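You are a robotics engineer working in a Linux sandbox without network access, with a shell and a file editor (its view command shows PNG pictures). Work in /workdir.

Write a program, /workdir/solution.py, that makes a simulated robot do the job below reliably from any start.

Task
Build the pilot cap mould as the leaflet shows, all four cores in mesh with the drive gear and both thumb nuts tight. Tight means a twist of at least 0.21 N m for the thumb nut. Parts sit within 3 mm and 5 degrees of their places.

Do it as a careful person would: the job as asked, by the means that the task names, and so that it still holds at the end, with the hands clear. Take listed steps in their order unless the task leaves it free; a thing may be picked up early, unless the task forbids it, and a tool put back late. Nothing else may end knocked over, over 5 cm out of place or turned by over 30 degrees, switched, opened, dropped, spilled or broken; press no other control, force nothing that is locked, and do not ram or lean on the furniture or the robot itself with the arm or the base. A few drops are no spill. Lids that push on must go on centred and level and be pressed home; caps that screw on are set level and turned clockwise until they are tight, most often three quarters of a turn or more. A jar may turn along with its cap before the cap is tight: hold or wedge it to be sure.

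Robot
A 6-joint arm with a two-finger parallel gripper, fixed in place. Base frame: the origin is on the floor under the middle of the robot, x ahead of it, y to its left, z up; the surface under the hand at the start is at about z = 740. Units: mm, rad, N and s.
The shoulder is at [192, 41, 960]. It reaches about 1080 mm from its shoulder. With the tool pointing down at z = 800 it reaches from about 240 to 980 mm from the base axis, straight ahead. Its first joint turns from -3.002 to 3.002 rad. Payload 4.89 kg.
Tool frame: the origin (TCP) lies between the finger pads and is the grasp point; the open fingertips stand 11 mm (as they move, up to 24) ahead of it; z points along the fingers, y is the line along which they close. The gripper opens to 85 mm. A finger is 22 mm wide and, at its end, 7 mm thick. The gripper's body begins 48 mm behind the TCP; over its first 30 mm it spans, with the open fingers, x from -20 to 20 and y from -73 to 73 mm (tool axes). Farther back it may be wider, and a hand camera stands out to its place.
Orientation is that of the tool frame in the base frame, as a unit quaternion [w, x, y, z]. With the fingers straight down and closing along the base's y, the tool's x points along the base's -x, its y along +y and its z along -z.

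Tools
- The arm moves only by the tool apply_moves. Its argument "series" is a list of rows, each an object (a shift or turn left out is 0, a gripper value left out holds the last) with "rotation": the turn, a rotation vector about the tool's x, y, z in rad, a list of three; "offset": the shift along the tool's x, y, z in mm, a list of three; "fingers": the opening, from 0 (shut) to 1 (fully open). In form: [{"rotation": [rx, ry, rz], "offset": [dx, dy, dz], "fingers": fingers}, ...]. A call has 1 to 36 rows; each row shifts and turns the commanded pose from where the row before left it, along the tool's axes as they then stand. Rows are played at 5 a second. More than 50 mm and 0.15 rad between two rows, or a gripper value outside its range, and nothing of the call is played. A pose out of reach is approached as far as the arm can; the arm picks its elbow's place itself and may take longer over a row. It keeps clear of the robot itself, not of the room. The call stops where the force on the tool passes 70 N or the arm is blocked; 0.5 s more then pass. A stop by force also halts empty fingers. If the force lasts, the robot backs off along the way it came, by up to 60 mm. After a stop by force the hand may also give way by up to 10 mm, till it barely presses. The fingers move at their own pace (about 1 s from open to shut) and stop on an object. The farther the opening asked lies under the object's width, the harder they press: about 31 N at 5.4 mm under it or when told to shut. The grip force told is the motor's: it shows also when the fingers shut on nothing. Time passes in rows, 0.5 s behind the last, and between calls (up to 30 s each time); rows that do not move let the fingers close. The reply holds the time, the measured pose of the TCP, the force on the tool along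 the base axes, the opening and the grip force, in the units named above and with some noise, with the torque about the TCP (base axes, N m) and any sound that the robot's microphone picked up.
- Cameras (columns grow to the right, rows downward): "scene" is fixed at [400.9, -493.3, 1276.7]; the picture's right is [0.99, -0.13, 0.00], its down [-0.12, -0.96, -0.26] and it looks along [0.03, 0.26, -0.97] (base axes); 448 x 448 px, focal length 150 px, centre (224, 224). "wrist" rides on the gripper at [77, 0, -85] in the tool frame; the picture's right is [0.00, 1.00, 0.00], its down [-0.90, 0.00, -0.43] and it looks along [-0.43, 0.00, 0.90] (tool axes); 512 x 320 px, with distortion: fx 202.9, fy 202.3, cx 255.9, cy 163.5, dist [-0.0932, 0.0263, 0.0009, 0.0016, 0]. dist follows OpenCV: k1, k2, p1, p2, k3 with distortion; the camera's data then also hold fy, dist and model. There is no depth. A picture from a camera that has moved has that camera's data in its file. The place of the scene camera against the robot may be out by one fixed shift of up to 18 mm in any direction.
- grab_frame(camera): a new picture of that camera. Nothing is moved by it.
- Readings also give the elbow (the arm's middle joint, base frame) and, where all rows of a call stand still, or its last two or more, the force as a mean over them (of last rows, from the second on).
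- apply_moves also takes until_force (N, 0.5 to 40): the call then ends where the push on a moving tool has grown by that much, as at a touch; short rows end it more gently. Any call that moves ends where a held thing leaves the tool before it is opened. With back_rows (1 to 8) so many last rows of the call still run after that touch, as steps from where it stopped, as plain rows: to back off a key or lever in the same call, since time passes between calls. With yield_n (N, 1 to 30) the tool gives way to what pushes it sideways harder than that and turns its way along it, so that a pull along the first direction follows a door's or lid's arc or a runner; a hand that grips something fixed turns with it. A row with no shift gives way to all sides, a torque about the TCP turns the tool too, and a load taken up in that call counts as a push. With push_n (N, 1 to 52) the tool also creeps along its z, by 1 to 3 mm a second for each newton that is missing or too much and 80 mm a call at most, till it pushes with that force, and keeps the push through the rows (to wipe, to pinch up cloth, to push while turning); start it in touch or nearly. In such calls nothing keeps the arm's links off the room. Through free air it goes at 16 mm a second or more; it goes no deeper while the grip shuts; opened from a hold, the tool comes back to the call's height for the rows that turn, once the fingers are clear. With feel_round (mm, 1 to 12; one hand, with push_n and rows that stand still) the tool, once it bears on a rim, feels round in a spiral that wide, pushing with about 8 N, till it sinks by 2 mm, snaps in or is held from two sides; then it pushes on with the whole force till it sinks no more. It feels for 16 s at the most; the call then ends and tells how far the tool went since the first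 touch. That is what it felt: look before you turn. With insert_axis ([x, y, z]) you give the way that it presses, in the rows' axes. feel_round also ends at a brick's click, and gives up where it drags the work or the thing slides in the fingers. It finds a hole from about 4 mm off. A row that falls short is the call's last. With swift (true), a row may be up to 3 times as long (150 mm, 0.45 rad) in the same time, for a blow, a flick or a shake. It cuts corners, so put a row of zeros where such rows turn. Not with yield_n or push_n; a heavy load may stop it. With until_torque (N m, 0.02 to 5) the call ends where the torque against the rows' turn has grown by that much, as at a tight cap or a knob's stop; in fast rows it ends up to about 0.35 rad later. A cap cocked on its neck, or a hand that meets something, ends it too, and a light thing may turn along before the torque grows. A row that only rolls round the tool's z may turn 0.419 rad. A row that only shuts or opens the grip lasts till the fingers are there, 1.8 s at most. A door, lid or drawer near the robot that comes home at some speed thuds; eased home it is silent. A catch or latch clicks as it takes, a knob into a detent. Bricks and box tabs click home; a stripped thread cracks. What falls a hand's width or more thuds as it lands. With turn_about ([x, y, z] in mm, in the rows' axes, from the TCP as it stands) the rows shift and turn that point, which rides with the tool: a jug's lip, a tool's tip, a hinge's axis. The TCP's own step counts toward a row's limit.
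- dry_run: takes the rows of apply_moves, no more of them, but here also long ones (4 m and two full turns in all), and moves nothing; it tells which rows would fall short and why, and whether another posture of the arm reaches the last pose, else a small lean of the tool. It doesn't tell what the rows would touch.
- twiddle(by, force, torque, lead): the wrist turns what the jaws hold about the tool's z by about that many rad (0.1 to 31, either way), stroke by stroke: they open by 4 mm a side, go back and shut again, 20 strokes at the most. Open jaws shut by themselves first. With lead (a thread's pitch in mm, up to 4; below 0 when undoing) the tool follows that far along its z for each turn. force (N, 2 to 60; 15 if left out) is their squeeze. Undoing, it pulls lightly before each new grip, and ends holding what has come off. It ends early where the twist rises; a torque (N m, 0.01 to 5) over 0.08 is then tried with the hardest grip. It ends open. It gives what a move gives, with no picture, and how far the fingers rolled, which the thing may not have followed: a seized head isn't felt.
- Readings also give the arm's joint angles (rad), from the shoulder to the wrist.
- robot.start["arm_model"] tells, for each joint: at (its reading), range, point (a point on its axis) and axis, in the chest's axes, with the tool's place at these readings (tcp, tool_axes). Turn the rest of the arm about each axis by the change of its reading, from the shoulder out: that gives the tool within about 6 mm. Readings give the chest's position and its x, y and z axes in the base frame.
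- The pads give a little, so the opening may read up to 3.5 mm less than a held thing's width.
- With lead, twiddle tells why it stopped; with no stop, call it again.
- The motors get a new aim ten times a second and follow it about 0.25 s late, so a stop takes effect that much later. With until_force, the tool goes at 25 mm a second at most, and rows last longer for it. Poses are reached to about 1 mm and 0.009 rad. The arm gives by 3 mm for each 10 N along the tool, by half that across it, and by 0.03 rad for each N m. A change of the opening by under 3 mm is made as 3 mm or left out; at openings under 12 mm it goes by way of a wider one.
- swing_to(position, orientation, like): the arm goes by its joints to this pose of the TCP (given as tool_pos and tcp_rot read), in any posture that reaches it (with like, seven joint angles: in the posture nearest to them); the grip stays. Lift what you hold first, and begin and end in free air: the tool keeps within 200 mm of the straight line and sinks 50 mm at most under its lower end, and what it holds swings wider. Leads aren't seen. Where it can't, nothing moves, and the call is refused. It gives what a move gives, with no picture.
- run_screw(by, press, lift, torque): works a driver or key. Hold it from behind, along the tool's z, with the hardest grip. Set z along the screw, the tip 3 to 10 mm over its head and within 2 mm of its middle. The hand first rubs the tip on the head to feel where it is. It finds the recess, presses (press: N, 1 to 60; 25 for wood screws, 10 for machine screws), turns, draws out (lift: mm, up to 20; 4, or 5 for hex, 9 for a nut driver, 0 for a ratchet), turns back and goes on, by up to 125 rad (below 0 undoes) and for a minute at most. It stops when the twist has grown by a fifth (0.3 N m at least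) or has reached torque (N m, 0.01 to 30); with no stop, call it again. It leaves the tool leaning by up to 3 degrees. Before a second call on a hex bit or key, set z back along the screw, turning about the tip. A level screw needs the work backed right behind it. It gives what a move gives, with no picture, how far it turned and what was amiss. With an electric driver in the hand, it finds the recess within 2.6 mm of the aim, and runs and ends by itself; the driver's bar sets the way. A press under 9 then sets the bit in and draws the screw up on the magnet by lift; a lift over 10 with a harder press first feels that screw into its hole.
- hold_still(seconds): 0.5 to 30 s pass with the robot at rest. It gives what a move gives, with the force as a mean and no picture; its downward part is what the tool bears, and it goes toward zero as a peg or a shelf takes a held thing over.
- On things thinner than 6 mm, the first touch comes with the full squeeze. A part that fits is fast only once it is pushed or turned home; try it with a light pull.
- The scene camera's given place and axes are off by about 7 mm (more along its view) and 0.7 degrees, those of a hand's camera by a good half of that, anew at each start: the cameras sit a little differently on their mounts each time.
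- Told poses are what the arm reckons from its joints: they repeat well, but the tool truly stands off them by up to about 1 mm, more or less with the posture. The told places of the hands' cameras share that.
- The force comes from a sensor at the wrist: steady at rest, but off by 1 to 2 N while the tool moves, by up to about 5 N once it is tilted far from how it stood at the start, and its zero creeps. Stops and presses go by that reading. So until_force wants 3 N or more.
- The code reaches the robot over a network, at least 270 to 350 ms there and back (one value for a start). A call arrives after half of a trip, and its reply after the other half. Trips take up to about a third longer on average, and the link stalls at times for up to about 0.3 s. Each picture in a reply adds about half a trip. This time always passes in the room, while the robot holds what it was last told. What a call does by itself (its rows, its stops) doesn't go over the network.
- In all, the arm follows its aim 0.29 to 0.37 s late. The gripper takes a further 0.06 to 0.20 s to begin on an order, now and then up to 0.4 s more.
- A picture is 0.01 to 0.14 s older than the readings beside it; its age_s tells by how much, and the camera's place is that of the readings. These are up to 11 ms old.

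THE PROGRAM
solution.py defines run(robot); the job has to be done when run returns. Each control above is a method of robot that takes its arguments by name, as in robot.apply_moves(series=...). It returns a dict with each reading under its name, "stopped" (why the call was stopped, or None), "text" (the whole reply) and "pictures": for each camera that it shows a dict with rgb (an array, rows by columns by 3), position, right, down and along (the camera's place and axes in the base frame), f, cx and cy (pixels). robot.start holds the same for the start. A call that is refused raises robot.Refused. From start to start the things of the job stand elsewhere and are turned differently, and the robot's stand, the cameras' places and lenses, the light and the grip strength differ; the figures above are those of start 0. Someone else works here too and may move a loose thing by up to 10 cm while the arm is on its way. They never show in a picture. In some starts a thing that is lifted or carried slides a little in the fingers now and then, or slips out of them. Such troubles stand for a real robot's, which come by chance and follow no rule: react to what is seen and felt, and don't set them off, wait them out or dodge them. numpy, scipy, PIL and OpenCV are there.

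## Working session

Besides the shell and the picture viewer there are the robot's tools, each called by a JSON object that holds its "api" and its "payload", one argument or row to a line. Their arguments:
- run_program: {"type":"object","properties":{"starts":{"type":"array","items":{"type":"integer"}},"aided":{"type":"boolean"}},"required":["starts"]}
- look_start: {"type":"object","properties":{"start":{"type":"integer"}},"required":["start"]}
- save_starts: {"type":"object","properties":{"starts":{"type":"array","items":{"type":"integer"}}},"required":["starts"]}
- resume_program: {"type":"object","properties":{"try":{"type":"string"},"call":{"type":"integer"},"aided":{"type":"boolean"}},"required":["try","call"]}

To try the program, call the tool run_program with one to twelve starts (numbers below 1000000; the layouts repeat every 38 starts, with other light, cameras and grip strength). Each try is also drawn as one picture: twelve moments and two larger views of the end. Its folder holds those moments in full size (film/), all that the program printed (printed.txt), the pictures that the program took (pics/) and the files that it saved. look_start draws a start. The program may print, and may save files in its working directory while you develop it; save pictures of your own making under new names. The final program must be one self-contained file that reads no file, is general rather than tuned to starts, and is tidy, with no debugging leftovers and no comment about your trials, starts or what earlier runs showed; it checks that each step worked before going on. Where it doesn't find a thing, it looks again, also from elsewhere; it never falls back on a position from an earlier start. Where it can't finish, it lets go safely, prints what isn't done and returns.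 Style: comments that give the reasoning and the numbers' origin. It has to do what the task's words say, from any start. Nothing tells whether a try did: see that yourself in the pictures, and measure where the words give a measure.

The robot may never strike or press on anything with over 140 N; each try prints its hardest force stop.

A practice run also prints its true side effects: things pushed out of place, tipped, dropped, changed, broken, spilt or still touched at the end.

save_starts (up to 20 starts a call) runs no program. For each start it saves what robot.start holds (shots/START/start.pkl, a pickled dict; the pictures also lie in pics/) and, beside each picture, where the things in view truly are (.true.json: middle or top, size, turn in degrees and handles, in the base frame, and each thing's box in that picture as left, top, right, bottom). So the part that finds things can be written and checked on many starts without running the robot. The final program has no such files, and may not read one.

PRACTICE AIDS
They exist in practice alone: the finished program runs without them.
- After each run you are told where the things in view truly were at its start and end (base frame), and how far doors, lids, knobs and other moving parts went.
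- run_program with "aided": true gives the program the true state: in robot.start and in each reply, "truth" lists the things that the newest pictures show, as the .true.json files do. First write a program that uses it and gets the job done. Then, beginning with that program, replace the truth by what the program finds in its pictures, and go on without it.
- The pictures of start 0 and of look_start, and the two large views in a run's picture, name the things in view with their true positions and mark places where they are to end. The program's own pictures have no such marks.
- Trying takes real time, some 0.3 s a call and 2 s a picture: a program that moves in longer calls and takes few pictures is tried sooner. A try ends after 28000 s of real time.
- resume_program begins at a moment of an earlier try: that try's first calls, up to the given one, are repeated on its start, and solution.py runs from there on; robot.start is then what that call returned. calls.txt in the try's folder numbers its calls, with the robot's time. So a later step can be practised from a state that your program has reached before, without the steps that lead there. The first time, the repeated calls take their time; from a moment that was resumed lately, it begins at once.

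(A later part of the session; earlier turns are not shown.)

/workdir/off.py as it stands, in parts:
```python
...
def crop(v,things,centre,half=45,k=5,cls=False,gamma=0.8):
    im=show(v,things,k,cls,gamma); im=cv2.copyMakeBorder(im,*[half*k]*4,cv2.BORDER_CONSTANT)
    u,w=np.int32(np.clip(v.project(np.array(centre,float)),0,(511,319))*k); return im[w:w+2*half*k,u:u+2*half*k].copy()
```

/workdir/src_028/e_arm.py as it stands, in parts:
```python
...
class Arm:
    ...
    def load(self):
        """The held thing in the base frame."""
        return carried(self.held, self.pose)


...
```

{"api": "run_program", "payload": {
  "starts": [202,203,204,205,206,207,208,209,213,214,216,217],
  "aided": false
}}

```text
start 202: the program ran to its end; ended at 1510 s after 454 calls; force stops 0; side effects: none; picture: runs/029_start202/film.png
truly, at the start (base frame, mm): bronze bush middle [510.0, -67.0, 754.0], turned -9.0 degrees; geared core middle [604.0, -44.0, 780.0], turned 117.0 degrees; geared core middle [426.0, -47.0, 780.0], turned 163.0 degrees; bronze bush middle [814.0, -169.0, 754.0], turned -177.0 degrees; geared core middle [544.0, 74.0, 780.0], turned -89.0 degrees; bronze bush middle [868.0, 22.0, 754.0], turned -122.0 degrees; geared core middle [789.0, 174.0, 780.0], turned -14.0 degrees; drive gear middle [470.0, -278.0, 753.0], turned 66.0 degrees; guide pillar middle [683.0, -25.0, 796.0], turned -90.0 degrees; black spacer middle [413.0, -462.0, 759.0], turned 58.0 degrees; guide pillar middle [747.0, -25.0, 796.0], turned -90.0 degrees; black spacer middle [555.0, -539.0, 759.0], turned -169.0 degrees; stripper plate middle [700.0, -504.0, 776.0], turned -72.0 degrees; thumb nut middle [485.0, -411.0, 748.0], turned 135.0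 degrees; thumb nut middle [755.0, -238.0, 748.0], turned -40.0 degrees
truly, at the end (base frame, mm): geared core middle [645.0, -219.0, 793.0], turned 116.0 degrees; geared core middle [645.0, -281.0, 793.0], turned 176.0 degrees; geared core middle [585.0, -220.0, 793.0], turned -100.0 degrees; geared core middle [585.0, -280.0, 793.0], turned -18.0 degrees; guide pillar middle [663.0, -168.0, 798.0], turned -120.0 degrees; guide pillar middle [567.0, -332.0, 798.0], turned -140.0 degrees; stripper plate middle [615.0, -250.0, 824.0], turned 90.0 degrees; thumb nut middle [615.0, -332.0, 823.0], turned 107.0 degrees; thumb nut middle [615.0, -168.0, 823.0], turned -73.0 degrees; plate rest middle [700.0, -504.0, 749.0], turned -72.0 degrees; leaflet middle [981.0, -309.0, 873.0], turned -86.0 degrees; core holder middle [715.0, 35.0, 754.0], turned -90.0 degrees
A thumb nut has taken a twist of 0.3 N m.
A thumb nut has taken a twist of 0.3 N m.
The mould is built and both thumb nuts are tight.

start 203: the program ran to its end; ended at 1998 s after 613 calls; force stops 0; side effects: none; picture: runs/029_start203/film.png
truly, at the start (base frame, mm): bronze bush middle [643.0, 235.0, 754.0], turned -27.0 degrees; geared core middle [638.0, 24.0, 780.0], turned -110.0 degrees; bronze bush middle [956.0, 74.0, 754.0], turned -27.0 degrees; geared core middle [612.0, -115.0, 780.0], turned -110.0 degrees; bronze bush middle [573.0, 169.0, 754.0], turned 158.0 degrees; geared core middle [742.0, 67.0, 780.0], turned -84.0 degrees; bronze bush middle [913.0, 0.0, 754.0], turned 13.0 degrees; geared core middle [798.0, 305.0, 780.0], turned 40.0 degrees; drive gear middle [891.0, -149.0, 753.0], turned 121.0 degrees; guide pillar middle [800.0, 87.0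, 796.0], turned -94.0 degrees; black spacer middle [952.0, -277.0, 759.0], turned -174.0 degrees; guide pillar middle [863.0, 82.0, 796.0], turned -94.0 degrees; black spacer middle [800.0, -410.0, 759.0], turned -13.0 degrees; stripper plate middle [607.0, -455.0, 766.0], turned 139.0 degrees; thumb nut middle [888.0, -285.0, 748.0], turned 86.0 degrees; thumb nut middle [625.0, -369.0, 749.0], turned -98.0 degrees
truly, at the end (base frame, mm): geared core middle [795.0, -180.0, 793.0], turned -1.0 degrees; geared core middle [795.0, -119.0, 793.0], turned 145.0 degrees; geared core middle [734.0, -119.0, 793.0], turned -76.0 degrees; geared core middle [735.0, -180.0, 793.0], turned 17.0 degrees; guide pillar middle [717.0, -232.0, 798.0], turned -55.0 degrees; stripper plate middle [765.0, -150.0, 824.0], turned 90.0 degrees; thumb nut middle [765.0, -68.0, 823.0], turned 64.0 degrees; thumb nut middle [765.0, -232.0, 823.0], turned -120.0 degrees; plate rest middle [905.0, -450.0, 749.0], turned -90.0 degrees; leaflet middle [1101.0, -169.0, 873.0], turned -87.0 degrees; core holder middle [836.0, 144.0, 754.0], turned -94.0 degrees
A bush has slipped out of the fingers.
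A bush is not home, so that step is done again.
A core has slipped out of the fingers.
A spacer has slipped out of the fingers.
A spacer has slipped out of the fingers.
A thumb nut has taken a twist of 0.25 N m.
A thumb nut has taken a twist of 0.25 N m.
The mould is built and both thumb nuts are tight.

start 204: the program ran to its end; ended at 1579 s after 480 calls; force stops 0; side effects: none; picture: runs/029_start204/film.png
truly, at the start (base frame, mm): bronze bush middle [587.0, -46.0, 754.0], turned -76.0 degrees; geared core middle [525.0, -15.0, 780.0], turned 40.0 degrees; bronze bush middle [631.0, 120.0, 754.0], turned -30.0 degrees; geared core middle [745.0, -308.0, 780.0], turned 17.0 degrees; bronze bush middle [427.0, -343.0, 754.0], turned -115.0 degrees; geared core middle [755.0, -234.0, 780.0], turned 116.0 degrees; bronze bush middle [747.0, 107.0, 754.0], turned 97.0 degrees; geared core middle [898.0, -156.0, 759.0], turned -79.0 degrees; drive gear middle [455.0, -634.0, 753.0], turned 113.0 degrees; guide pillar middle [689.0, -137.0, 796.0], turned -86.0 degrees; black spacer middle [744.0, -441.0, 759.0], turned 58.0 degrees; guide pillar middle [753.0, -132.0, 796.0], turned -86.0 degrees; black spacer middle [546.0, -535.0, 759.0], turned -164.0 degrees; stripper plate middle [679.0, -748.0, 773.0], turned -149.0 degrees; thumb nut middle [734.0, -547.0, 748.0], turned -179.0 degrees; thumb nut middle [429.0, -498.0, 748.0], turned 69.0 degrees
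truly, at the end (base frame, mm): geared core middle [584.0, -320.0, 793.0], turned 40.0 degrees; geared core middle [645.0, -320.0, 793.0], turned -123.0 degrees; geared core middle [645.0, -380.0, 793.0], turned -138.0 degrees; geared core middle [585.0, -380.0, 793.0], turned 3.0 degrees; guide pillar middle [663.0, -268.0, 798.0], turned -35.0 degrees; guide pillar middle [567.0, -432.0, 798.0], turned -126.0 degrees; stripper plate middle [614.0, -350.0, 824.0], turned 90.0 degrees; thumb nut middle [615.0, -268.0, 823.0], turned 155.0 degrees; thumb nut middle [615.0, -432.0, 823.0], turned 44.0 degrees; plate rest middle [628.0, -675.0, 749.0], turned -69.0 degrees; leaflet middle [966.0, -454.0, 873.0], turned -87.0 degrees; core holder middle [716.0, -75.0, 754.0], turned -86.0 degrees
A thumb nut has taken a twist of 0.3 N m.
A thumb nut has taken a twist of 0.3 N m.
The mould is built and both thumb nuts are tight.

start 205: the program ran to its end; ended at 1666 s after 492 calls; force stops 0; side effects: none; picture: runs/029_start205/film.png
truly, at the start (base frame, mm): bronze bush middle [479.0, -224.0, 754.0], turned -150.0 degrees; geared core middle [642.0, 186.0, 758.0], turned 2.0 degrees; bronze bush middle [885.0, -83.0, 754.0], turned -117.0 degrees; geared core middle [739.0, -196.0, 780.0], turned -41.0 degrees; bronze bush middle [824.0, 26.0, 754.0], turned -85.0 degrees; geared core middle [363.0, -113.0, 780.0], turned -71.0 degrees; bronze bush middle [535.0, -84.0, 754.0], turned 156.0 degrees; geared core middle [548.0, 6.0, 780.0], turned 66.0 degrees; drive gear middle [604.0, -479.0, 753.0], turned 176.0 degrees; guide pillar middle [656.0, -73.0, 796.0], turned -92.0 degrees; black spacer middle [391.0, -614.0, 759.0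], turned -147.0 degrees; guide pillar middle [720.0, -76.0, 796.0], turned -92.0 degrees; black spacer middle [481.0, -633.0, 759.0], turned 76.0 degrees; stripper plate middle [696.0, -737.0, 774.0], turned 56.0 degrees; thumb nut middle [458.0, -355.0, 748.0], turned 95.0 degrees; core holder middle [690.0, -14.0, 754.0], turned -92.0 degrees
truly, at the end (base frame, mm): geared core middle [584.0, -330.0, 793.0], turned 123.0 degrees; geared core middle [645.0, -269.0, 793.0], turned 55.0 degrees; geared core middle [585.0, -270.0, 793.0], turned -89.0 degrees; geared core middle [645.0, -330.0, 793.0], turned 65.0 degrees; guide pillar middle [663.0, -218.0, 798.0], turned -111.0 degrees; guide pillar middle [567.0, -382.0, 798.0], turned -52.0 degrees; black spacer middle [615.0, -218.0, 787.0], turned 26.0 degrees; stripper plate middle [615.0, -300.0, 824.0], turned -90.0 degrees; thumb nut middle [615.0, -382.0, 823.0], turned -50.0 degrees; plate rest middle [676.0, -643.0, 749.0], turned -111.0 degrees; leaflet middle [938.0, -411.0, 873.0], turned -86.0 degrees; core holder middle [690.0, -14.0, 754.0], turned -92.0 degrees
A gear has slipped out of the fingers.
A thumb nut has taken a twist of 0.25 N m.
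A thumb nut has taken a twist of 0.25 N m.
The mould is built and both thumb nuts are tight.

start 206: the program ran to its end; ended at 1457 s after 445 calls; force stops 0; side effects: none; picture: runs/029_start206/film.png
truly, at the start (base frame, mm): bronze bush middle [412.0, -186.0, 754.0], turned 140.0 degrees; geared core middle [488.0, 189.0, 780.0], turned 146.0 degrees; bronze bush middle [741.0, -172.0, 754.0], turned 26.0 degrees; geared core middle [666.0, -234.0, 780.0], turned 154.0 degrees; bronze bush middle [723.0, 186.0, 754.0], turned -104.0 degrees; geared core middle [558.0, 172.0, 780.0], turned -44.0 degrees; bronze bush middle [744.0, -333.0, 754.0], turned 176.0 degrees; geared core middle [526.0, -9.0, 780.0], turned -168.0 degrees; drive gear middle [412.0, -317.0, 753.0], turned -51.0 degrees; guide pillar middle [633.0, -25.0, 796.0], turned -90.0 degrees; black spacer middle [411.0, -402.0, 759.0], turned -177.0 degrees; guide pillar middle [697.0, -25.0, 796.0], turned -90.0 degrees; stripper plate middle [652.0, -659.0, 775.0], turned 80.0 degrees; thumb nut middle [542.0, -572.0, 748.0], turned -86.0 degrees; thumb nut middle [696.0, -413.0, 748.0], turned 125.0 degrees
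truly, at the end (base frame, mm): geared core middle [535.0, -280.0, 793.0], turned 126.0 degrees; geared core middle [595.0, -220.0, 793.0], turned 5.0 degrees; geared core middle [535.0, -220.0, 793.0], turned -64.0 degrees; geared core middle [596.0, -280.0, 793.0], turned -163.0 degrees; guide pillar middle [613.0, -168.0, 798.0], turned -120.0 degrees; guide pillar middle [517.0, -332.0, 798.0], turned -140.0 degrees; stripper plate middle [565.0, -250.0, 824.0], turned 90.0 degrees; thumb nut middle [565.0, -332.0, 823.0], turned -113.0 degrees; thumb nut middle [565.0, -168.0, 823.0], turned 98.0 degrees; plate rest middle [713.0, -587.0, 749.0], turned -92.0 degrees; leaflet middle [909.0, -276.0, 873.0], turned -84.0 degrees; core holder middle [665.0, 35.0, 754.0], turned -90.0 degrees
A thumb nut has taken a twist of 0.3 N m.
A thumb nut has taken a twist of 0.3 N m.
The mould is built and both thumb nuts are tight.

start 207: the program ran to its end; ended at 2065 s after 660 calls; force stops 0; side effects: none; picture: runs/029_start207/film.png
truly, at the start (base frame, mm): bronze bush middle [523.0, 119.0, 754.0], turned 133.0 degrees; geared core middle [615.0, -79.0, 780.0], turned -134.0 degrees; bronze bush middle [460.0, -109.0, 754.0], turned 172.0 degrees; geared core middle [483.0, -285.0, 780.0], turned 123.0 degrees; bronze bush middle [800.0, -362.0, 754.0], turned 167.0 degrees; geared core middle [780.0, -342.0, 759.0], turned -121.0 degrees; bronze bush middle [696.0, 111.0, 754.0], turned -56.0 degrees; geared core middle [783.0, -239.0, 780.0], turned 164.0 degrees; drive gear middle [759.0, -449.0, 753.0], turned 72.0 degrees; guide pillar middle [695.0, -110.0, 796.0], turned -97.0 degrees; black spacer middle [423.0,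 -603.0, 759.0], turned 9.0 degrees; guide pillar middle [758.0, -118.0, 796.0], turned -97.0 degrees; black spacer middle [592.0, -842.0, 759.0], turned 109.0 degrees; stripper plate middle [684.0, -645.0, 776.0], turned 135.0 degrees; thumb nut middle [469.0, -361.0, 748.0], turned -174.0 degrees
truly, at the end (base frame, mm): geared core middle [585.0, -319.0, 793.0], turned -159.0 degrees; geared core middle [646.0, -319.0, 793.0], turned -118.0 degrees; geared core middle [585.0, -380.0, 793.0], turned 141.0 degrees; geared core middle [646.0, -380.0, 793.0], turned -83.0 degrees; guide pillar middle [663.0, -267.0, 798.0], turned -123.0 degrees; guide pillar middle [567.0, -432.0, 798.0], turned -137.0 degrees; stripper plate middle [615.0, -350.0, 824.0], turned 90.0 degrees; thumb nut middle [615.0, -432.0, 823.0], turned 159.0 degrees; thumb nut middle [615.0, -268.0, 823.0], turned -117.0 degrees; leaflet middle [938.0, -332.0, 873.0], turned -85.0 degrees; plate rest middle [789.0, -654.0, 749.0], turned -92.0 degrees
A gear has slipped out of the fingers.
A gear is not home, so that step is done again.
A core has slipped out of the fingers.
A core has slipped out of the fingers.
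A spacer has slipped out of the fingers.
A spacer has slipped out of the fingers.
A spacer is not home, so that step is done again.
A thumb nut has taken a twist of 0.25 N m.
A thumb nut has taken a twist of 0.25 N m.
The mould is built and both thumb nuts are tight.

start 208: the program ran to its end; ended at 1879 s after 627 calls; force stops 0; side effects: none; picture: runs/029_start208/film.png
truly, at the start (base frame, mm): bronze bush middle [654.0, -12.0, 754.0], turned -100.0 degrees; geared core middle [908.0, 47.0, 780.0], turned 99.0 degrees; bronze bush middle [553.0, 76.0, 754.0], turned -121.0 degrees; geared core middle [859.0, -162.0, 780.0], turned -53.0 degrees; bronze bush middle [812.0, 175.0, 754.0], turned 95.0 degrees; geared core middle [851.0, -63.0, 780.0], turned 64.0 degrees; bronze bush middle [777.0, 232.0, 754.0], turned 75.0 degrees; geared core middle [784.0, -137.0, 780.0], turned 120.0 degrees; drive gear middle [482.0, -389.0, 753.0], turned 38.0 degrees; guide pillar middle [728.0, -29.0, 796.0], turned -88.0 degrees; black spacer middle [556.0, -548.0, 759.0], turned -26.0 degrees; guide pillar middle [792.0, -27.0, 796.0], turned -88.0 degrees; black spacer middle [538.0, -282.0, 759.0], turned -49.0 degrees; stripper plate middle [862.0, -650.0, 774.0], turned 139.0 degrees; thumb nut middle [504.0, -508.0, 748.0], turned -4.0 degrees; thumb nut middle [709.0, -582.0, 748.0], turned 29.0 degrees
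truly, at the end (base frame, mm): geared core middle [635.0, -280.0, 793.0], turned 179.0 degrees; geared core middle [695.0, -280.0, 793.0], turned 63.0 degrees; geared core middle [635.0, -220.0, 793.0], turned -170.0 degrees; geared core middle [695.0, -219.0, 793.0], turned -128.0 degrees; guide pillar middle [713.0, -168.0, 798.0], turned -118.0 degrees; guide pillar middle [617.0, -332.0, 798.0], turned -128.0 degrees; stripper plate middle [665.0, -250.0, 824.0], turned -90.0 degrees; thumb nut middle [665.0, -332.0, 823.0], turned 2.0 degrees; thumb nut middle [665.0, -168.0, 823.0], turned 16.0 degrees; plate rest middle [876.0, -568.0, 749.0], turned -98.0 degrees; leaflet middle [1025.0, -226.0, 873.0], turned -90.0 degrees; core holder middle [758.0, 32.0, 754.0], turned -88.0 degrees
A bush has slipped out of the fingers.
A bush has slipped out of the fingers.
A plate has slipped out of the fingers.
A nut has slipped out of the fingers.
A thumb nut has taken a twist of 0.3 N m.
A thumb nut has taken a twist of 0.3 N m.
The mould is built and both thumb nuts are tight.

start 209: the program ran to its end; ended at 1505 s after 477 calls; force stops 0; side effects: none; picture: runs/029_start209/film.png
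truly, at the start (base frame, mm): bronze bush middle [565.0, -103.0, 754.0], turned 57.0 degrees; geared core middle [683.0, 130.0, 780.0], turned 161.0 degrees; bronze bush middle [849.0, -175.0, 754.0], turned 159.0 degrees; geared core middle [729.0, -125.0, 780.0], turned 5.0 degrees; bronze bush middle [639.0, -113.0, 754.0], turned 96.0 degrees; geared core middle [487.0, -1.0, 780.0], turned 127.0 degrees; bronze bush middle [580.0, -179.0, 754.0], turned 25.0 degrees; geared core middle [589.0, 161.0, 780.0], turned 160.0 degrees; drive gear middle [596.0, -394.0, 753.0], turned 81.0 degrees; guide pillar middle [823.0, -75.0, 796.0], turned -83.0 degrees; black spacer middle [696.0, -652.0, 759.0], turned -159.0 degrees; guide pillar middle [886.0, -68.0, 796.0], turned -83.0 degrees; black spacer middle [549.0, -490.0, 759.0], turned 130.0 degrees; stripper plate middle [875.0, -639.0, 776.0], turned 153.0 degrees; thumb nut middle [611.0, -582.0, 748.0], turned 48.0 degrees; thumb nut middle [802.0, -722.0, 748.0], turned 30.0 degrees
truly, at the end (base frame, mm): geared core middle [685.0, -269.0, 793.0], turned 81.0 degrees; geared core middle [745.0, -269.0, 793.0], turned 21.0 degrees; geared core middle [746.0, -330.0, 793.0], turned 84.0 degrees; geared core middle [685.0, -330.0, 793.0], turned 141.0 degrees; guide pillar middle [763.0, -218.0, 798.0], turned -106.0 degrees; guide pillar middle [667.0, -382.0, 798.0], turned -43.0 degrees; black spacer middle [716.0, -217.0, 787.0], turned 138.0 degrees; stripper plate middle [715.0, -300.0, 824.0], turned -90.0 degrees; thumb nut middle [715.0, -218.0, 823.0], turned 41.0 degrees; thumb nut middle [715.0, -382.0, 823.0], turned 39.0 degrees; plate rest middle [899.0, -602.0, 749.0], turned -85.0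 degrees; leaflet middle [1077.0, -277.0, 873.0], turned -101.0 degrees; core holder middle [848.0, -12.0, 754.0], turned -83.0 degrees
A thumb nut has taken a twist of 0.3 N m.
A thumb nut has taken a twist of 0.3 N m.
The mould is built and both thumb nuts are tight.

start 213: the program ran to its end; ended at 1543 s after 483 calls; force stops 0; side effects: none; picture: runs/029_start213/film.png
truly, at the start (base frame, mm): bronze bush middle [860.0, -124.0, 754.0], turned -33.0 degrees; geared core middle [494.0, -50.0, 780.0], turned 132.0 degrees; bronze bush middle [566.0, 82.0, 754.0], turned 123.0 degrees; geared core middle [486.0, -131.0, 780.0], turned -152.0 degrees; bronze bush middle [424.0, -281.0, 754.0], turned 34.0 degrees; geared core middle [771.0, -322.0, 780.0], turned 128.0 degrees; bronze bush middle [501.0, -338.0, 754.0], turned -153.0 degrees; geared core middle [753.0, -247.0, 780.0], turned -117.0 degrees; drive gear middle [562.0, -625.0, 753.0], turned 179.0 degrees; guide pillar middle [698.0, -150.0, 796.0], turned -100.0 degrees; black spacer middle [497.0, -453.0, 759.0], turned 161.0 degrees; guide pillar middle [761.0, -161.0, 796.0], turned -100.0 degrees; black spacer middle [798.0, -430.0, 759.0], turned -24.0 degrees; stripper plate middle [733.0, -658.0, 776.0], turned 95.0 degrees; thumb nut middle [612.0, -813.0, 748.0], turned 148.0 degrees; thumb nut middle [718.0, -820.0, 748.0], turned 66.0 degrees
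truly, at the end (base frame, mm): geared core middle [584.0, -430.0, 793.0], turned 92.0 degrees; geared core middle [585.0, -369.0, 793.0], turned -144.0 degrees; geared core middle [645.0, -369.0, 793.0], turned -130.0 degrees; geared core middle [645.0, -430.0, 793.0], turned -18.0 degrees; guide pillar middle [663.0, -318.0, 798.0], turned -129.0 degrees; guide pillar middle [567.0, -482.0, 798.0], turned 141.0 degrees; stripper plate middle [615.0, -399.0, 824.0], turned -90.0 degrees; thumb nut middle [615.0, -318.0, 823.0], turned -140.0 degrees; thumb nut middle [615.0, -482.0, 823.0], turned -159.0 degrees; plate rest middle [745.0, -704.0, 749.0], turned -92.0 degrees; leaflet middle [940.0, -447.0, 873.0], turned -90.0 degrees; core holder middle [739.0, -97.0, 754.0], turned -100.0 degrees
A thumb nut has taken a twist of 0.3 N m.
A thumb nut has taken a twist of 0.3 N m.
The mould is built and both thumb nuts are tight.

start 214: the program ran to its end; ended at 1621 s after 501 calls; force stops 0; side effects: none; picture: runs/029_start214/film.png
truly, at the start (base frame, mm): bronze bush middle [492.0, -36.0, 754.0], turned 52.0 degrees; geared core middle [868.0, 28.0, 780.0], turned -121.0 degrees; bronze bush middle [781.0, -128.0, 754.0], turned 133.0 degrees; geared core middle [643.0, 57.0, 780.0], turned 9.0 degrees; bronze bush middle [776.0, -438.0, 754.0], turned -113.0 degrees; geared core middle [767.0, -270.0, 780.0], turned 26.0 degrees; bronze bush middle [480.0, -360.0, 754.0], turned 60.0 degrees; geared core middle [586.0, -275.0, 788.0], turned 0.0 degrees; drive gear middle [499.0, -612.0, 753.0], turned -125.0 degrees; guide pillar middle [598.0, -182.0, 796.0], turned -87.0 degrees; black spacer middle [372.0, -684.0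, 759.0], turned 162.0 degrees; guide pillar middle [662.0, -178.0, 796.0], turned -87.0 degrees; black spacer middle [837.0, -573.0, 759.0], turned 157.0 degrees; stripper plate middle [652.0, -767.0, 771.0], turned 74.0 degrees; thumb nut middle [573.0, -722.0, 748.0], turned 43.0 degrees; thumb nut middle [500.0, -686.0, 748.0], turned 148.0 degrees
truly, at the end (base frame, mm): geared core middle [585.0, -430.0, 793.0], turned -130.0 degrees; geared core middle [585.0, -370.0, 793.0], turned -11.0 degrees; geared core middle [646.0, -430.0, 793.0], turned 121.0 degrees; geared core middle [646.0, -369.0, 793.0], turned 108.0 degrees; guide pillar middle [663.0, -318.0, 798.0], turned -107.0 degrees; guide pillar middle [567.0, -482.0, 798.0], turned -38.0 degrees; stripper plate middle [615.0, -400.0, 824.0], turned -90.0 degrees; thumb nut middle [615.0, -482.0, 823.0], turned -135.0 degrees; thumb nut middle [615.0, -318.0, 823.0], turned 141.0 degrees; plate rest middle [752.0, -696.0, 749.0], turned -88.0 degrees; core holder middle [626.0, -120.0, 754.0], turned -87.0 degrees; leaflet middle [965.0, -320.0, 873.0], turned -97.0 degrees
A thumb nut has taken a twist of 0.3 N m.
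A thumb nut has taken a twist of 0.3 N m.
The mould is built and both thumb nuts are tight.

start 216: the program ran to its end; ended at 1498 s after 457 calls; force stops 0; side effects: none; picture: runs/029_start216/film.png
truly, at the start (base frame, mm): bronze bush middle [555.0, 43.0, 754.0], turned 144.0 degrees; geared core middle [783.0, -2.0, 780.0], turned -45.0 degrees; bronze bush middle [704.0, -224.0, 754.0], turned 175.0 degrees; geared core middle [591.0, -184.0, 788.0], turned -133.0 degrees; bronze bush middle [428.0, 52.0, 754.0], turned -169.0 degrees; geared core middle [693.0, 155.0, 780.0], turned -41.0 degrees; bronze bush middle [700.0, -351.0, 754.0], turned 165.0 degrees; geared core middle [465.0, -87.0, 780.0], turned -113.0 degrees; drive gear middle [429.0, -320.0, 753.0], turned -36.0 degrees; guide pillar middle [633.0, -75.0, 796.0], turned -90.0 degrees; guide pillar middle [697.0, -75.0, 796.0], turned -90.0 degrees; black spacer middle [500.0, -504.0, 759.0], turned -28.0 degrees; stripper plate middle [658.0, -599.0, 776.0], turned -175.0 degrees; thumb nut middle [439.0, -411.0, 748.0], turned -45.0 degrees; thumb nut middle [443.0, -629.0, 748.0], turned 26.0 degrees
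truly, at the end (base frame, mm): geared core middle [535.0, -270.0, 793.0], turned -165.0 degrees; geared core middle [596.0, -270.0, 793.0], turned -24.0 degrees; geared core middle [535.0, -330.0, 793.0], turned -54.0 degrees; geared core middle [595.0, -330.0, 793.0], turned -143.0 degrees; guide pillar middle [613.0, -218.0, 798.0], turned -110.0 degrees; guide pillar middle [517.0, -382.0, 798.0], turned 150.0 degrees; black spacer middle [565.0, -218.0, 787.0], turned -8.0 degrees; stripper plate middle [565.0, -300.0, 824.0], turned -90.0 degrees; thumb nut middle [565.0, -218.0, 823.0], turned -80.0 degrees; thumb nut middle [565.0, -382.0, 823.0], turned 12.0 degrees; leaflet middle [900.0, -279.0, 873.0], turned -76.0 degrees; plate rest middle [711.0, -647.0, 749.0], turned -94.0 degrees; core holder middle [665.0, -15.0, 754.0], turned -90.0 degrees
A thumb nut has taken a twist of 0.25 N m.
A thumb nut has taken a twist of 0.3 N m.
The mould is built and both thumb nuts are tight.

start 217: the program ran to its end; ended at 1663 s after 523 calls; force stops 0; side effects: none; picture: runs/029_start217/film.png
truly, at the start (base frame, mm): bronze bush middle [540.0, -56.0, 754.0], turned 121.0 degrees; geared core middle [811.0, 148.0, 780.0], turned 147.0 degrees; bronze bush middle [600.0, -92.0, 754.0], turned 29.0 degrees; geared core middle [859.0, 49.0, 780.0], turned -80.0 degrees; bronze bush middle [594.0, -157.0, 754.0], turned -63.0 degrees; geared core middle [431.0, -59.0, 780.0], turned 156.0 degrees; bronze bush middle [769.0, -230.0, 754.0], turned 23.0 degrees; geared core middle [742.0, -201.0, 758.0], turned -35.0 degrees; drive gear middle [752.0, -327.0, 753.0], turned 124.0 degrees; guide pillar middle [680.0, -69.0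, 796.0], turned -89.0 degrees; black spacer middle [522.0, -752.0, 759.0], turned -87.0 degrees; guide pillar middle [744.0, -68.0, 796.0], turned -89.0 degrees; black spacer middle [560.0, -494.0, 759.0], turned -147.0 degrees; stripper plate middle [665.0, -686.0, 776.0], turned -83.0 degrees; thumb nut middle [606.0, -464.0, 748.0], turned -178.0 degrees; thumb nut middle [615.0, -761.0, 748.0], turned 19.0 degrees
truly, at the end (base frame, mm): geared core middle [585.0, -270.0, 793.0], turned 143.0 degrees; geared core middle [646.0, -330.0, 793.0], turned -85.0 degrees; geared core middle [645.0, -270.0, 793.0], turned 133.0 degrees; geared core middle [585.0, -330.0, 793.0], turned 101.0 degrees; guide pillar middle [663.0, -218.0, 798.0], turned -109.0 degrees; guide pillar middle [567.0, -382.0, 798.0], turned -49.0 degrees; stripper plate middle [615.0, -300.0, 824.0], turned -90.0 degrees; thumb nut middle [615.0, -218.0, 823.0], turned -115.0 degrees; thumb nut middle [615.0, -382.0, 823.0], turned -135.0 degrees; plate rest middle [715.0, -639.0, 749.0], turned -92.0 degrees; leaflet middle [967.0, -243.0, 873.0], turned -85.0 degrees; core holder middle [711.0, -9.0, 754.0], turned -89.0 degrees
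A bush has slipped out of the fingers.
A thumb nut has taken a twist of 0.3 N m.
A thumb nut has taken a twist of 0.3 N m.
The mould is built and both thumb nuts are tight.
```

```bash
cd /workdir; cat > chk.py <<'EOF'
# crops of the mould from each try's own pictures: the last clear view before the plate goes on
import sys,glob,json,cv2,numpy as np
from PIL import Image,ImageDraw
runs=eval(sys.argv[1]); tiles=[]
for run,(mx,my) in runs.items():
    best=None
    js=sorted(glob.glob(f'runs/{run}/pics/*_wrist.json'))
    for n,f in enumerate(js):
        j=json.load(open(f)); R=np.array([j['right'],j['down'],j['along']]); e=np.array(j['position'])
        P=np.array([[mx+a,my+b,790.] for a in(-45,45) for b in(-45,45)]+[[mx,my,790.]]); q=(P-e)@R.T
        if q[:,2].min()<50: continue
        K=np.array([[j['f'],0,j['cx']],[0,j['fy'],j['cy']],[0,0,1]])
        if np.abs(q[:,:2]/q[:,2:]).max()>1.35: continue
        uv=cv2.projectPoints(q,np.zeros(3),np.zeros(3),K,np.array(j['dist']))[0][:,0]
        if uv[:,0].min()<5 or uv[:,0].max()>507 or uv[:,1].min()<3 or uv[:,1].max()>315: continue
        if uv[4,1]>190 and 100<uv[4,0]<410: continue
        im=np.array(Image.open(f.replace('.json','.png')).convert('RGB')).astype(int)
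        x0,y0=uv.min(0).astype(int); x1,y1=uv.max(0).astype(int); c=im[y0:y1+1,x0:x1+1]
        if np.mean(c[...,2]>c[...,1]*1.2+8)>0.2: continue
        best=(f,uv,n/len(js))
    f,uv,frac=best; im=Image.open(f.replace('.json','.png')).convert('RGB'); c=uv[4]; r=max(np.ptp(uv,axis=0).max()*0.85,25)
    t=im.crop((c[0]-r,c[1]-r,c[0]+r,c[1]+r)).resize((240,240),Image.BICUBIC); ImageDraw.Draw(t).text((3,3),f'{run[9:]} {frac:.2f}',fill='yellow'); tiles.append(t)
W=6; M=Image.new('RGB',(240*W,240*((len(tiles)+W-1)//W)))
for i,t in enumerate(tiles): M.paste(t,(240*(i%W),240*(i//W)))
M.save(sys.argv[2])
EOF
python3 chk.py "{**{'028_start%d'%s:m for s,m in {190:(615,-250),191:(615,-250),192:(565,-250),193:(565,-350),194:(565,-300),195:(565,-300),196:(615,-250),197:(565,-350),198:(565,-400),199:(665,-300),200:(665,-200),201:(615,-200)}.items()},**{'029_start%d'%s:m for s,m in {202:(615,-250),203:(765,-150),204:(615,-350),205:(615,-300),206:(565,-250),207:(615,-350),208:(665,-250),209:(715,-300),213:(615,-400),214:(615,-400),216:(565,-300),217:(615,-300)}.items()}}" v/chk24.png
python3 - <<'EOF'
from PIL import Image
M=Image.new('RGB',(1280,800))
for i,r in enumerate(('029_start203','029_start205')):
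    M.paste(Image.open(f'/workdir/runs/{r}/film.png').crop((0,600,1280,1000)),(0,400*i))
M.save('/workdir/v/ends.png')
EOF
```

```text
(no output)
```

View /workdir/v/chk24.png

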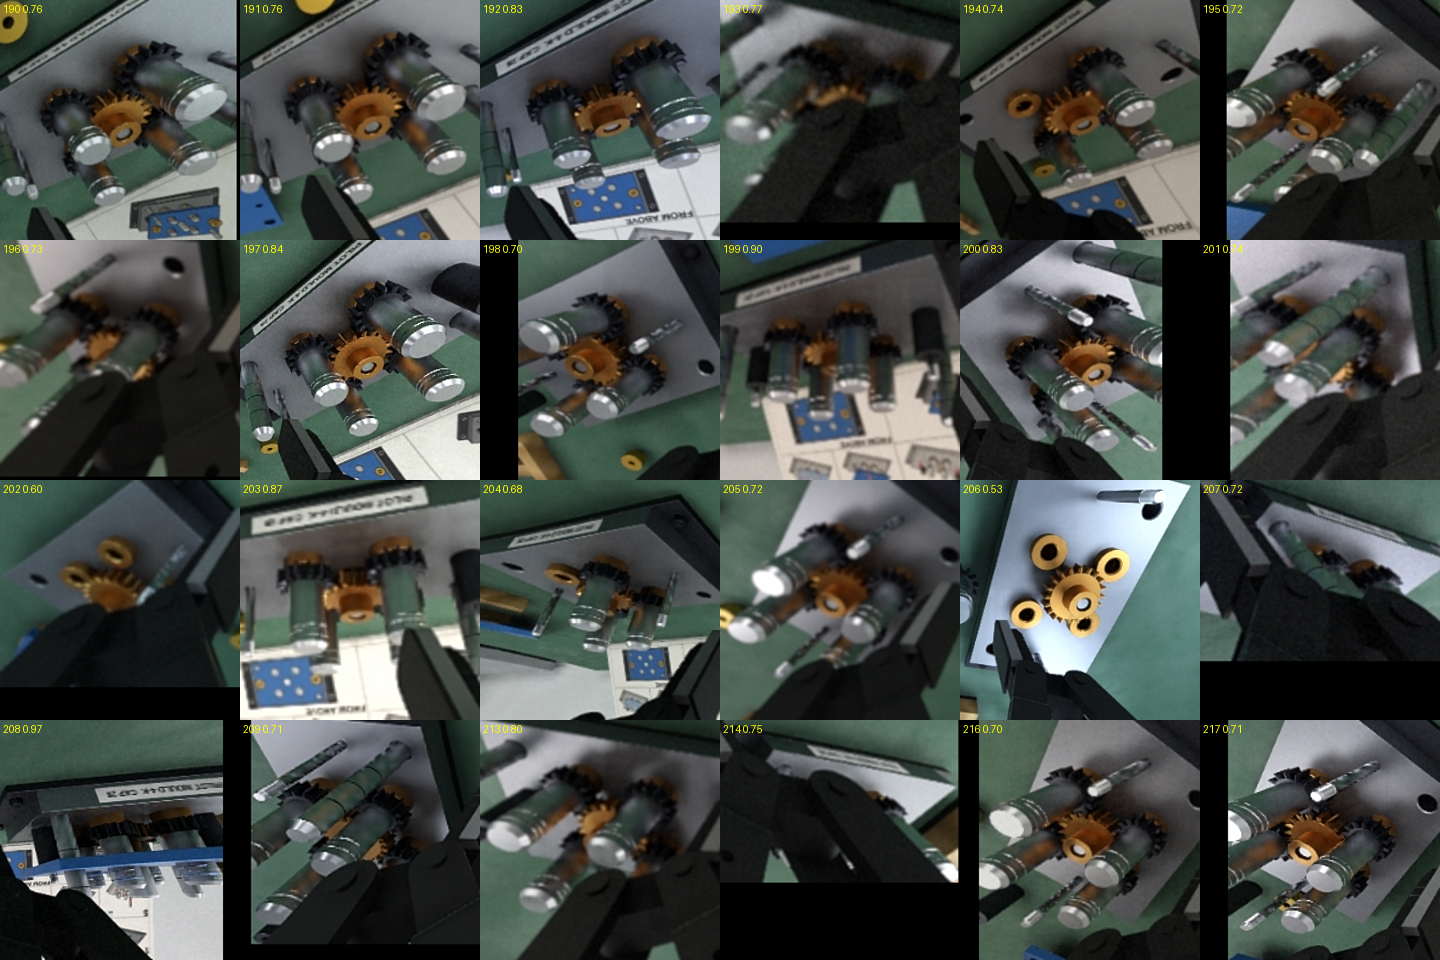

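View /workdir/v/ends.png

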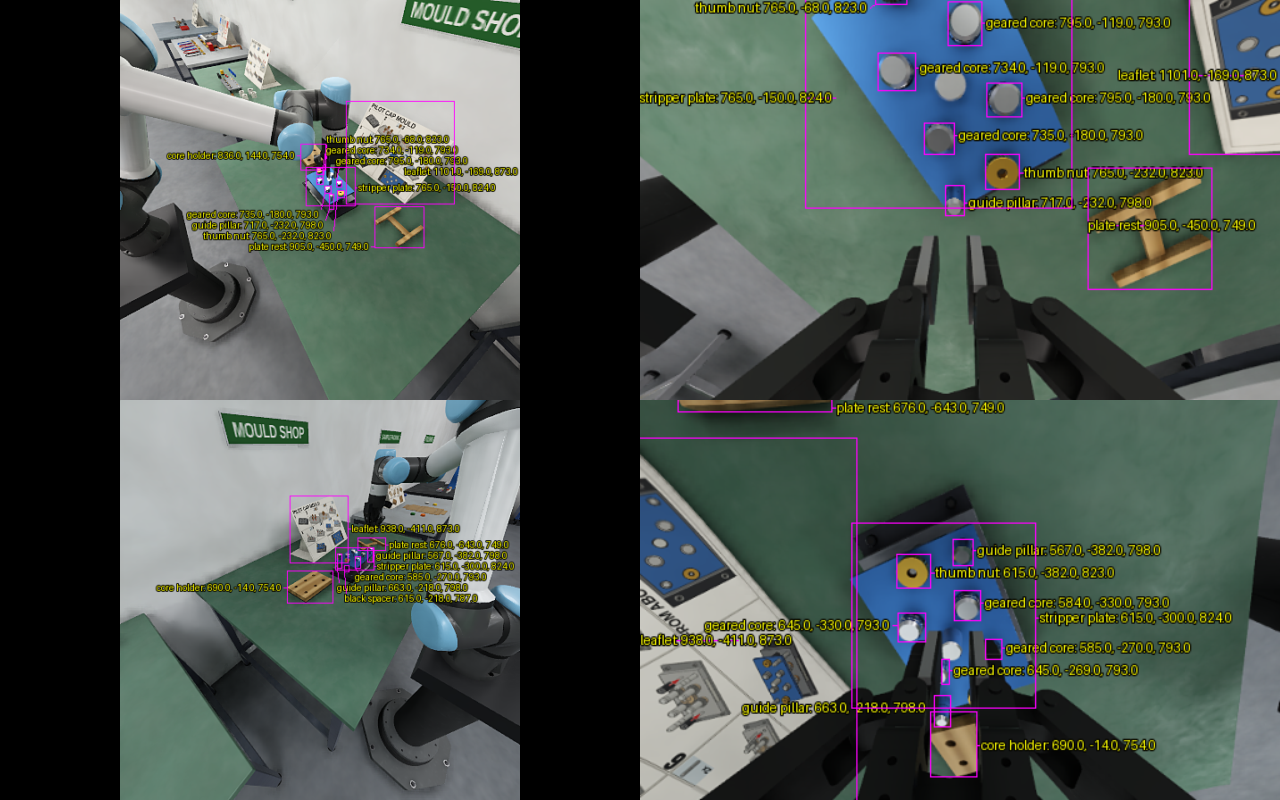

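```bash
cd /workdir; cat > chk2.py <<'EOF'
import sys,glob,json,cv2,numpy as np
from PIL import Image,ImageDraw
rows=[]
for run,P,size in eval(sys.argv[1]):
    tiles=[]; js=sorted(glob.glob(f'runs/{run}/pics/*_wrist.json'))
    for n,f in enumerate(js):
        j=json.load(open(f)); R=np.array([j['right'],j['down'],j['along']]); q=(np.array([P],float)-j['position'])@R.T
        if q[0,2]<50 or np.abs(q[:,:2]/q[:,2:]).max()>1.35: continue
        K=np.array([[j['f'],0,j['cx']],[0,j['fy'],j['cy']],[0,0,1]]); c=cv2.projectPoints(q,np.zeros(3),np.zeros(3),K,np.array(j['dist']))[0][0,0]
        if not(8<c[0]<504 and 8<c[1]<312) or (c[1]>185 and 90<c[0]<420): continue
        r=size*j['f']/q[0,2]; t=Image.open(f.replace('.json','.png')).convert('RGB').crop((c[0]-r,c[1]-r,c[0]+r,c[1]+r)).resize((170,170),Image.BICUBIC)
        ImageDraw.Draw(t).text((3,3),f'{run[9:]} {n/len(js):.2f}',fill='yellow'); tiles.append(t)
    rows.append(tiles[-8:])
M=Image.new('RGB',(170*8,170*len(rows)))
for a,row in enumerate(rows):
    for b,t in enumerate(row): M.paste(t,(170*b,170*a))
M.save(sys.argv[2])
EOF
python3 chk2.py "[('029_start207',(615,-350,795),60),('029_start214',(615,-400,795),60),('029_start203',(813,-68,815),60),('029_start205',(615,-218,823),50)]" v/chk4.png; ls runs/029_start205/film runs/029_start203/film
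```

```text
runs/029_start203/film:
00_0s.png
01_46s.png
02_121s.png
03_206s.png
04_292s.png
05_462s.png
06_647s.png
07_937s.png
08_1103s.png
09_1361s.png
10_1600s.png
11_1998s.png

runs/029_start205/film:
00_0s.png
01_34s.png
02_118s.png
03_170s.png
04_244s.png
05_383s.png
06_532s.png
07_818s.png
08_960s.png
09_1128s.png
10_1401s.png
11_1666s.png
```

View /workdir/v/chk4.png

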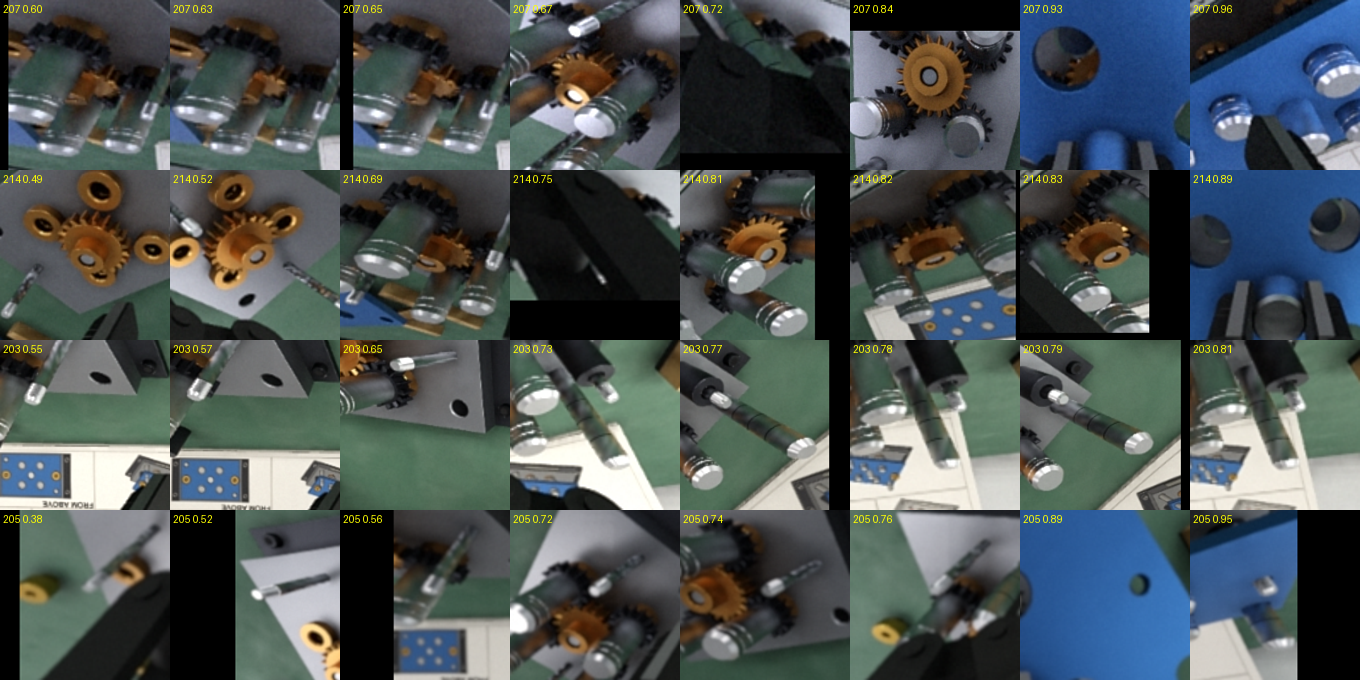

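```bash
cd /workdir; python3 - <<'EOF'
from PIL import Image
im=Image.open('runs/029_start205/film/11_1666s.png'); print(im.size)
s=im.size[0]/400
im.crop((int(195*s),int(130*s),int(275*s),int(190*s))).resize((800,600),Image.BICUBIC).save('v/n205.png')
EOF
```

```text
(640, 400)
```

View /workdir/v/n205.png

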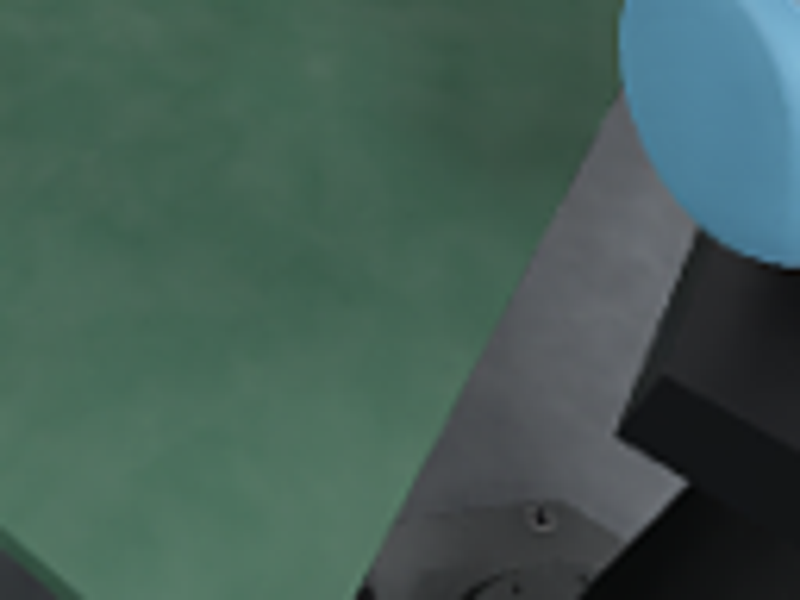

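```bash
cd /workdir; python3 - <<'EOF'
from PIL import Image
im=Image.open('runs/029_start205/film/11_1666s.png')
im.crop((320,130,392,184)).resize((576,432),Image.BICUBIC).save('v/n205.png')
EOF
```

```text
(no output)
```

View /workdir/v/n205.png

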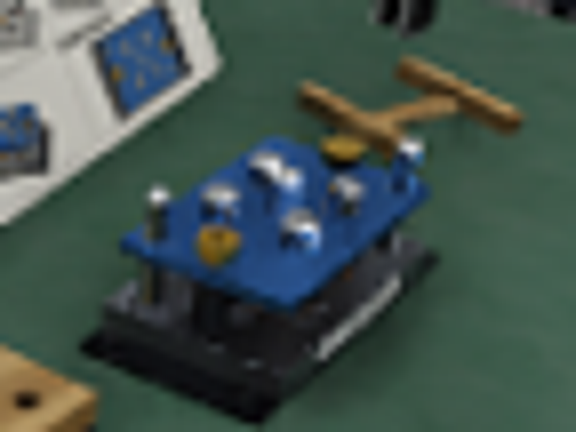

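```bash
cd /workdir; python3 - <<'EOF'
from PIL import Image
M=Image.new('RGB',(1536,640))
for i,n in enumerate((294,302,376,378,380,428)):
    M.paste(Image.open(f'runs/028_start192/pics/{n:03d}_wrist.png').convert('RGB'),(512*(i%3),320*(i//3)))
M.save('v/c192.png')
EOF
sed -n '257,327p' runs/028_start192/calls.txt | awk '{printf "%s ",$2}'; cmp solution.py v/solution_028.py && echo same
```

```text
644.4 647.9 650.1 652.9 655.0 658.8 663.2 666.3 667.6 671.6 674.7 675.9 677.2 680.2 683.3 684.5 685.8 688.4 689.9 693.0 694.2 695.5 698.3 699.9 703.1 704.4 705.6 708.6 711.8 713.0 714.2 717.2 720.2 721.5 722.7 725.7 728.8 730.4 733.4 735.0 738.0 739.7 742.7 744.3 745.8 747.2 749.1 750.5 752.0 753.7 756.7 758.5 760.0 761.4 763.1 764.6 766.0 767.8 769.3 770.7 772.5 775.5 776.8 779.8 781.9 783.4 786.3 790.1 792.0 794.3 794.7 same
```

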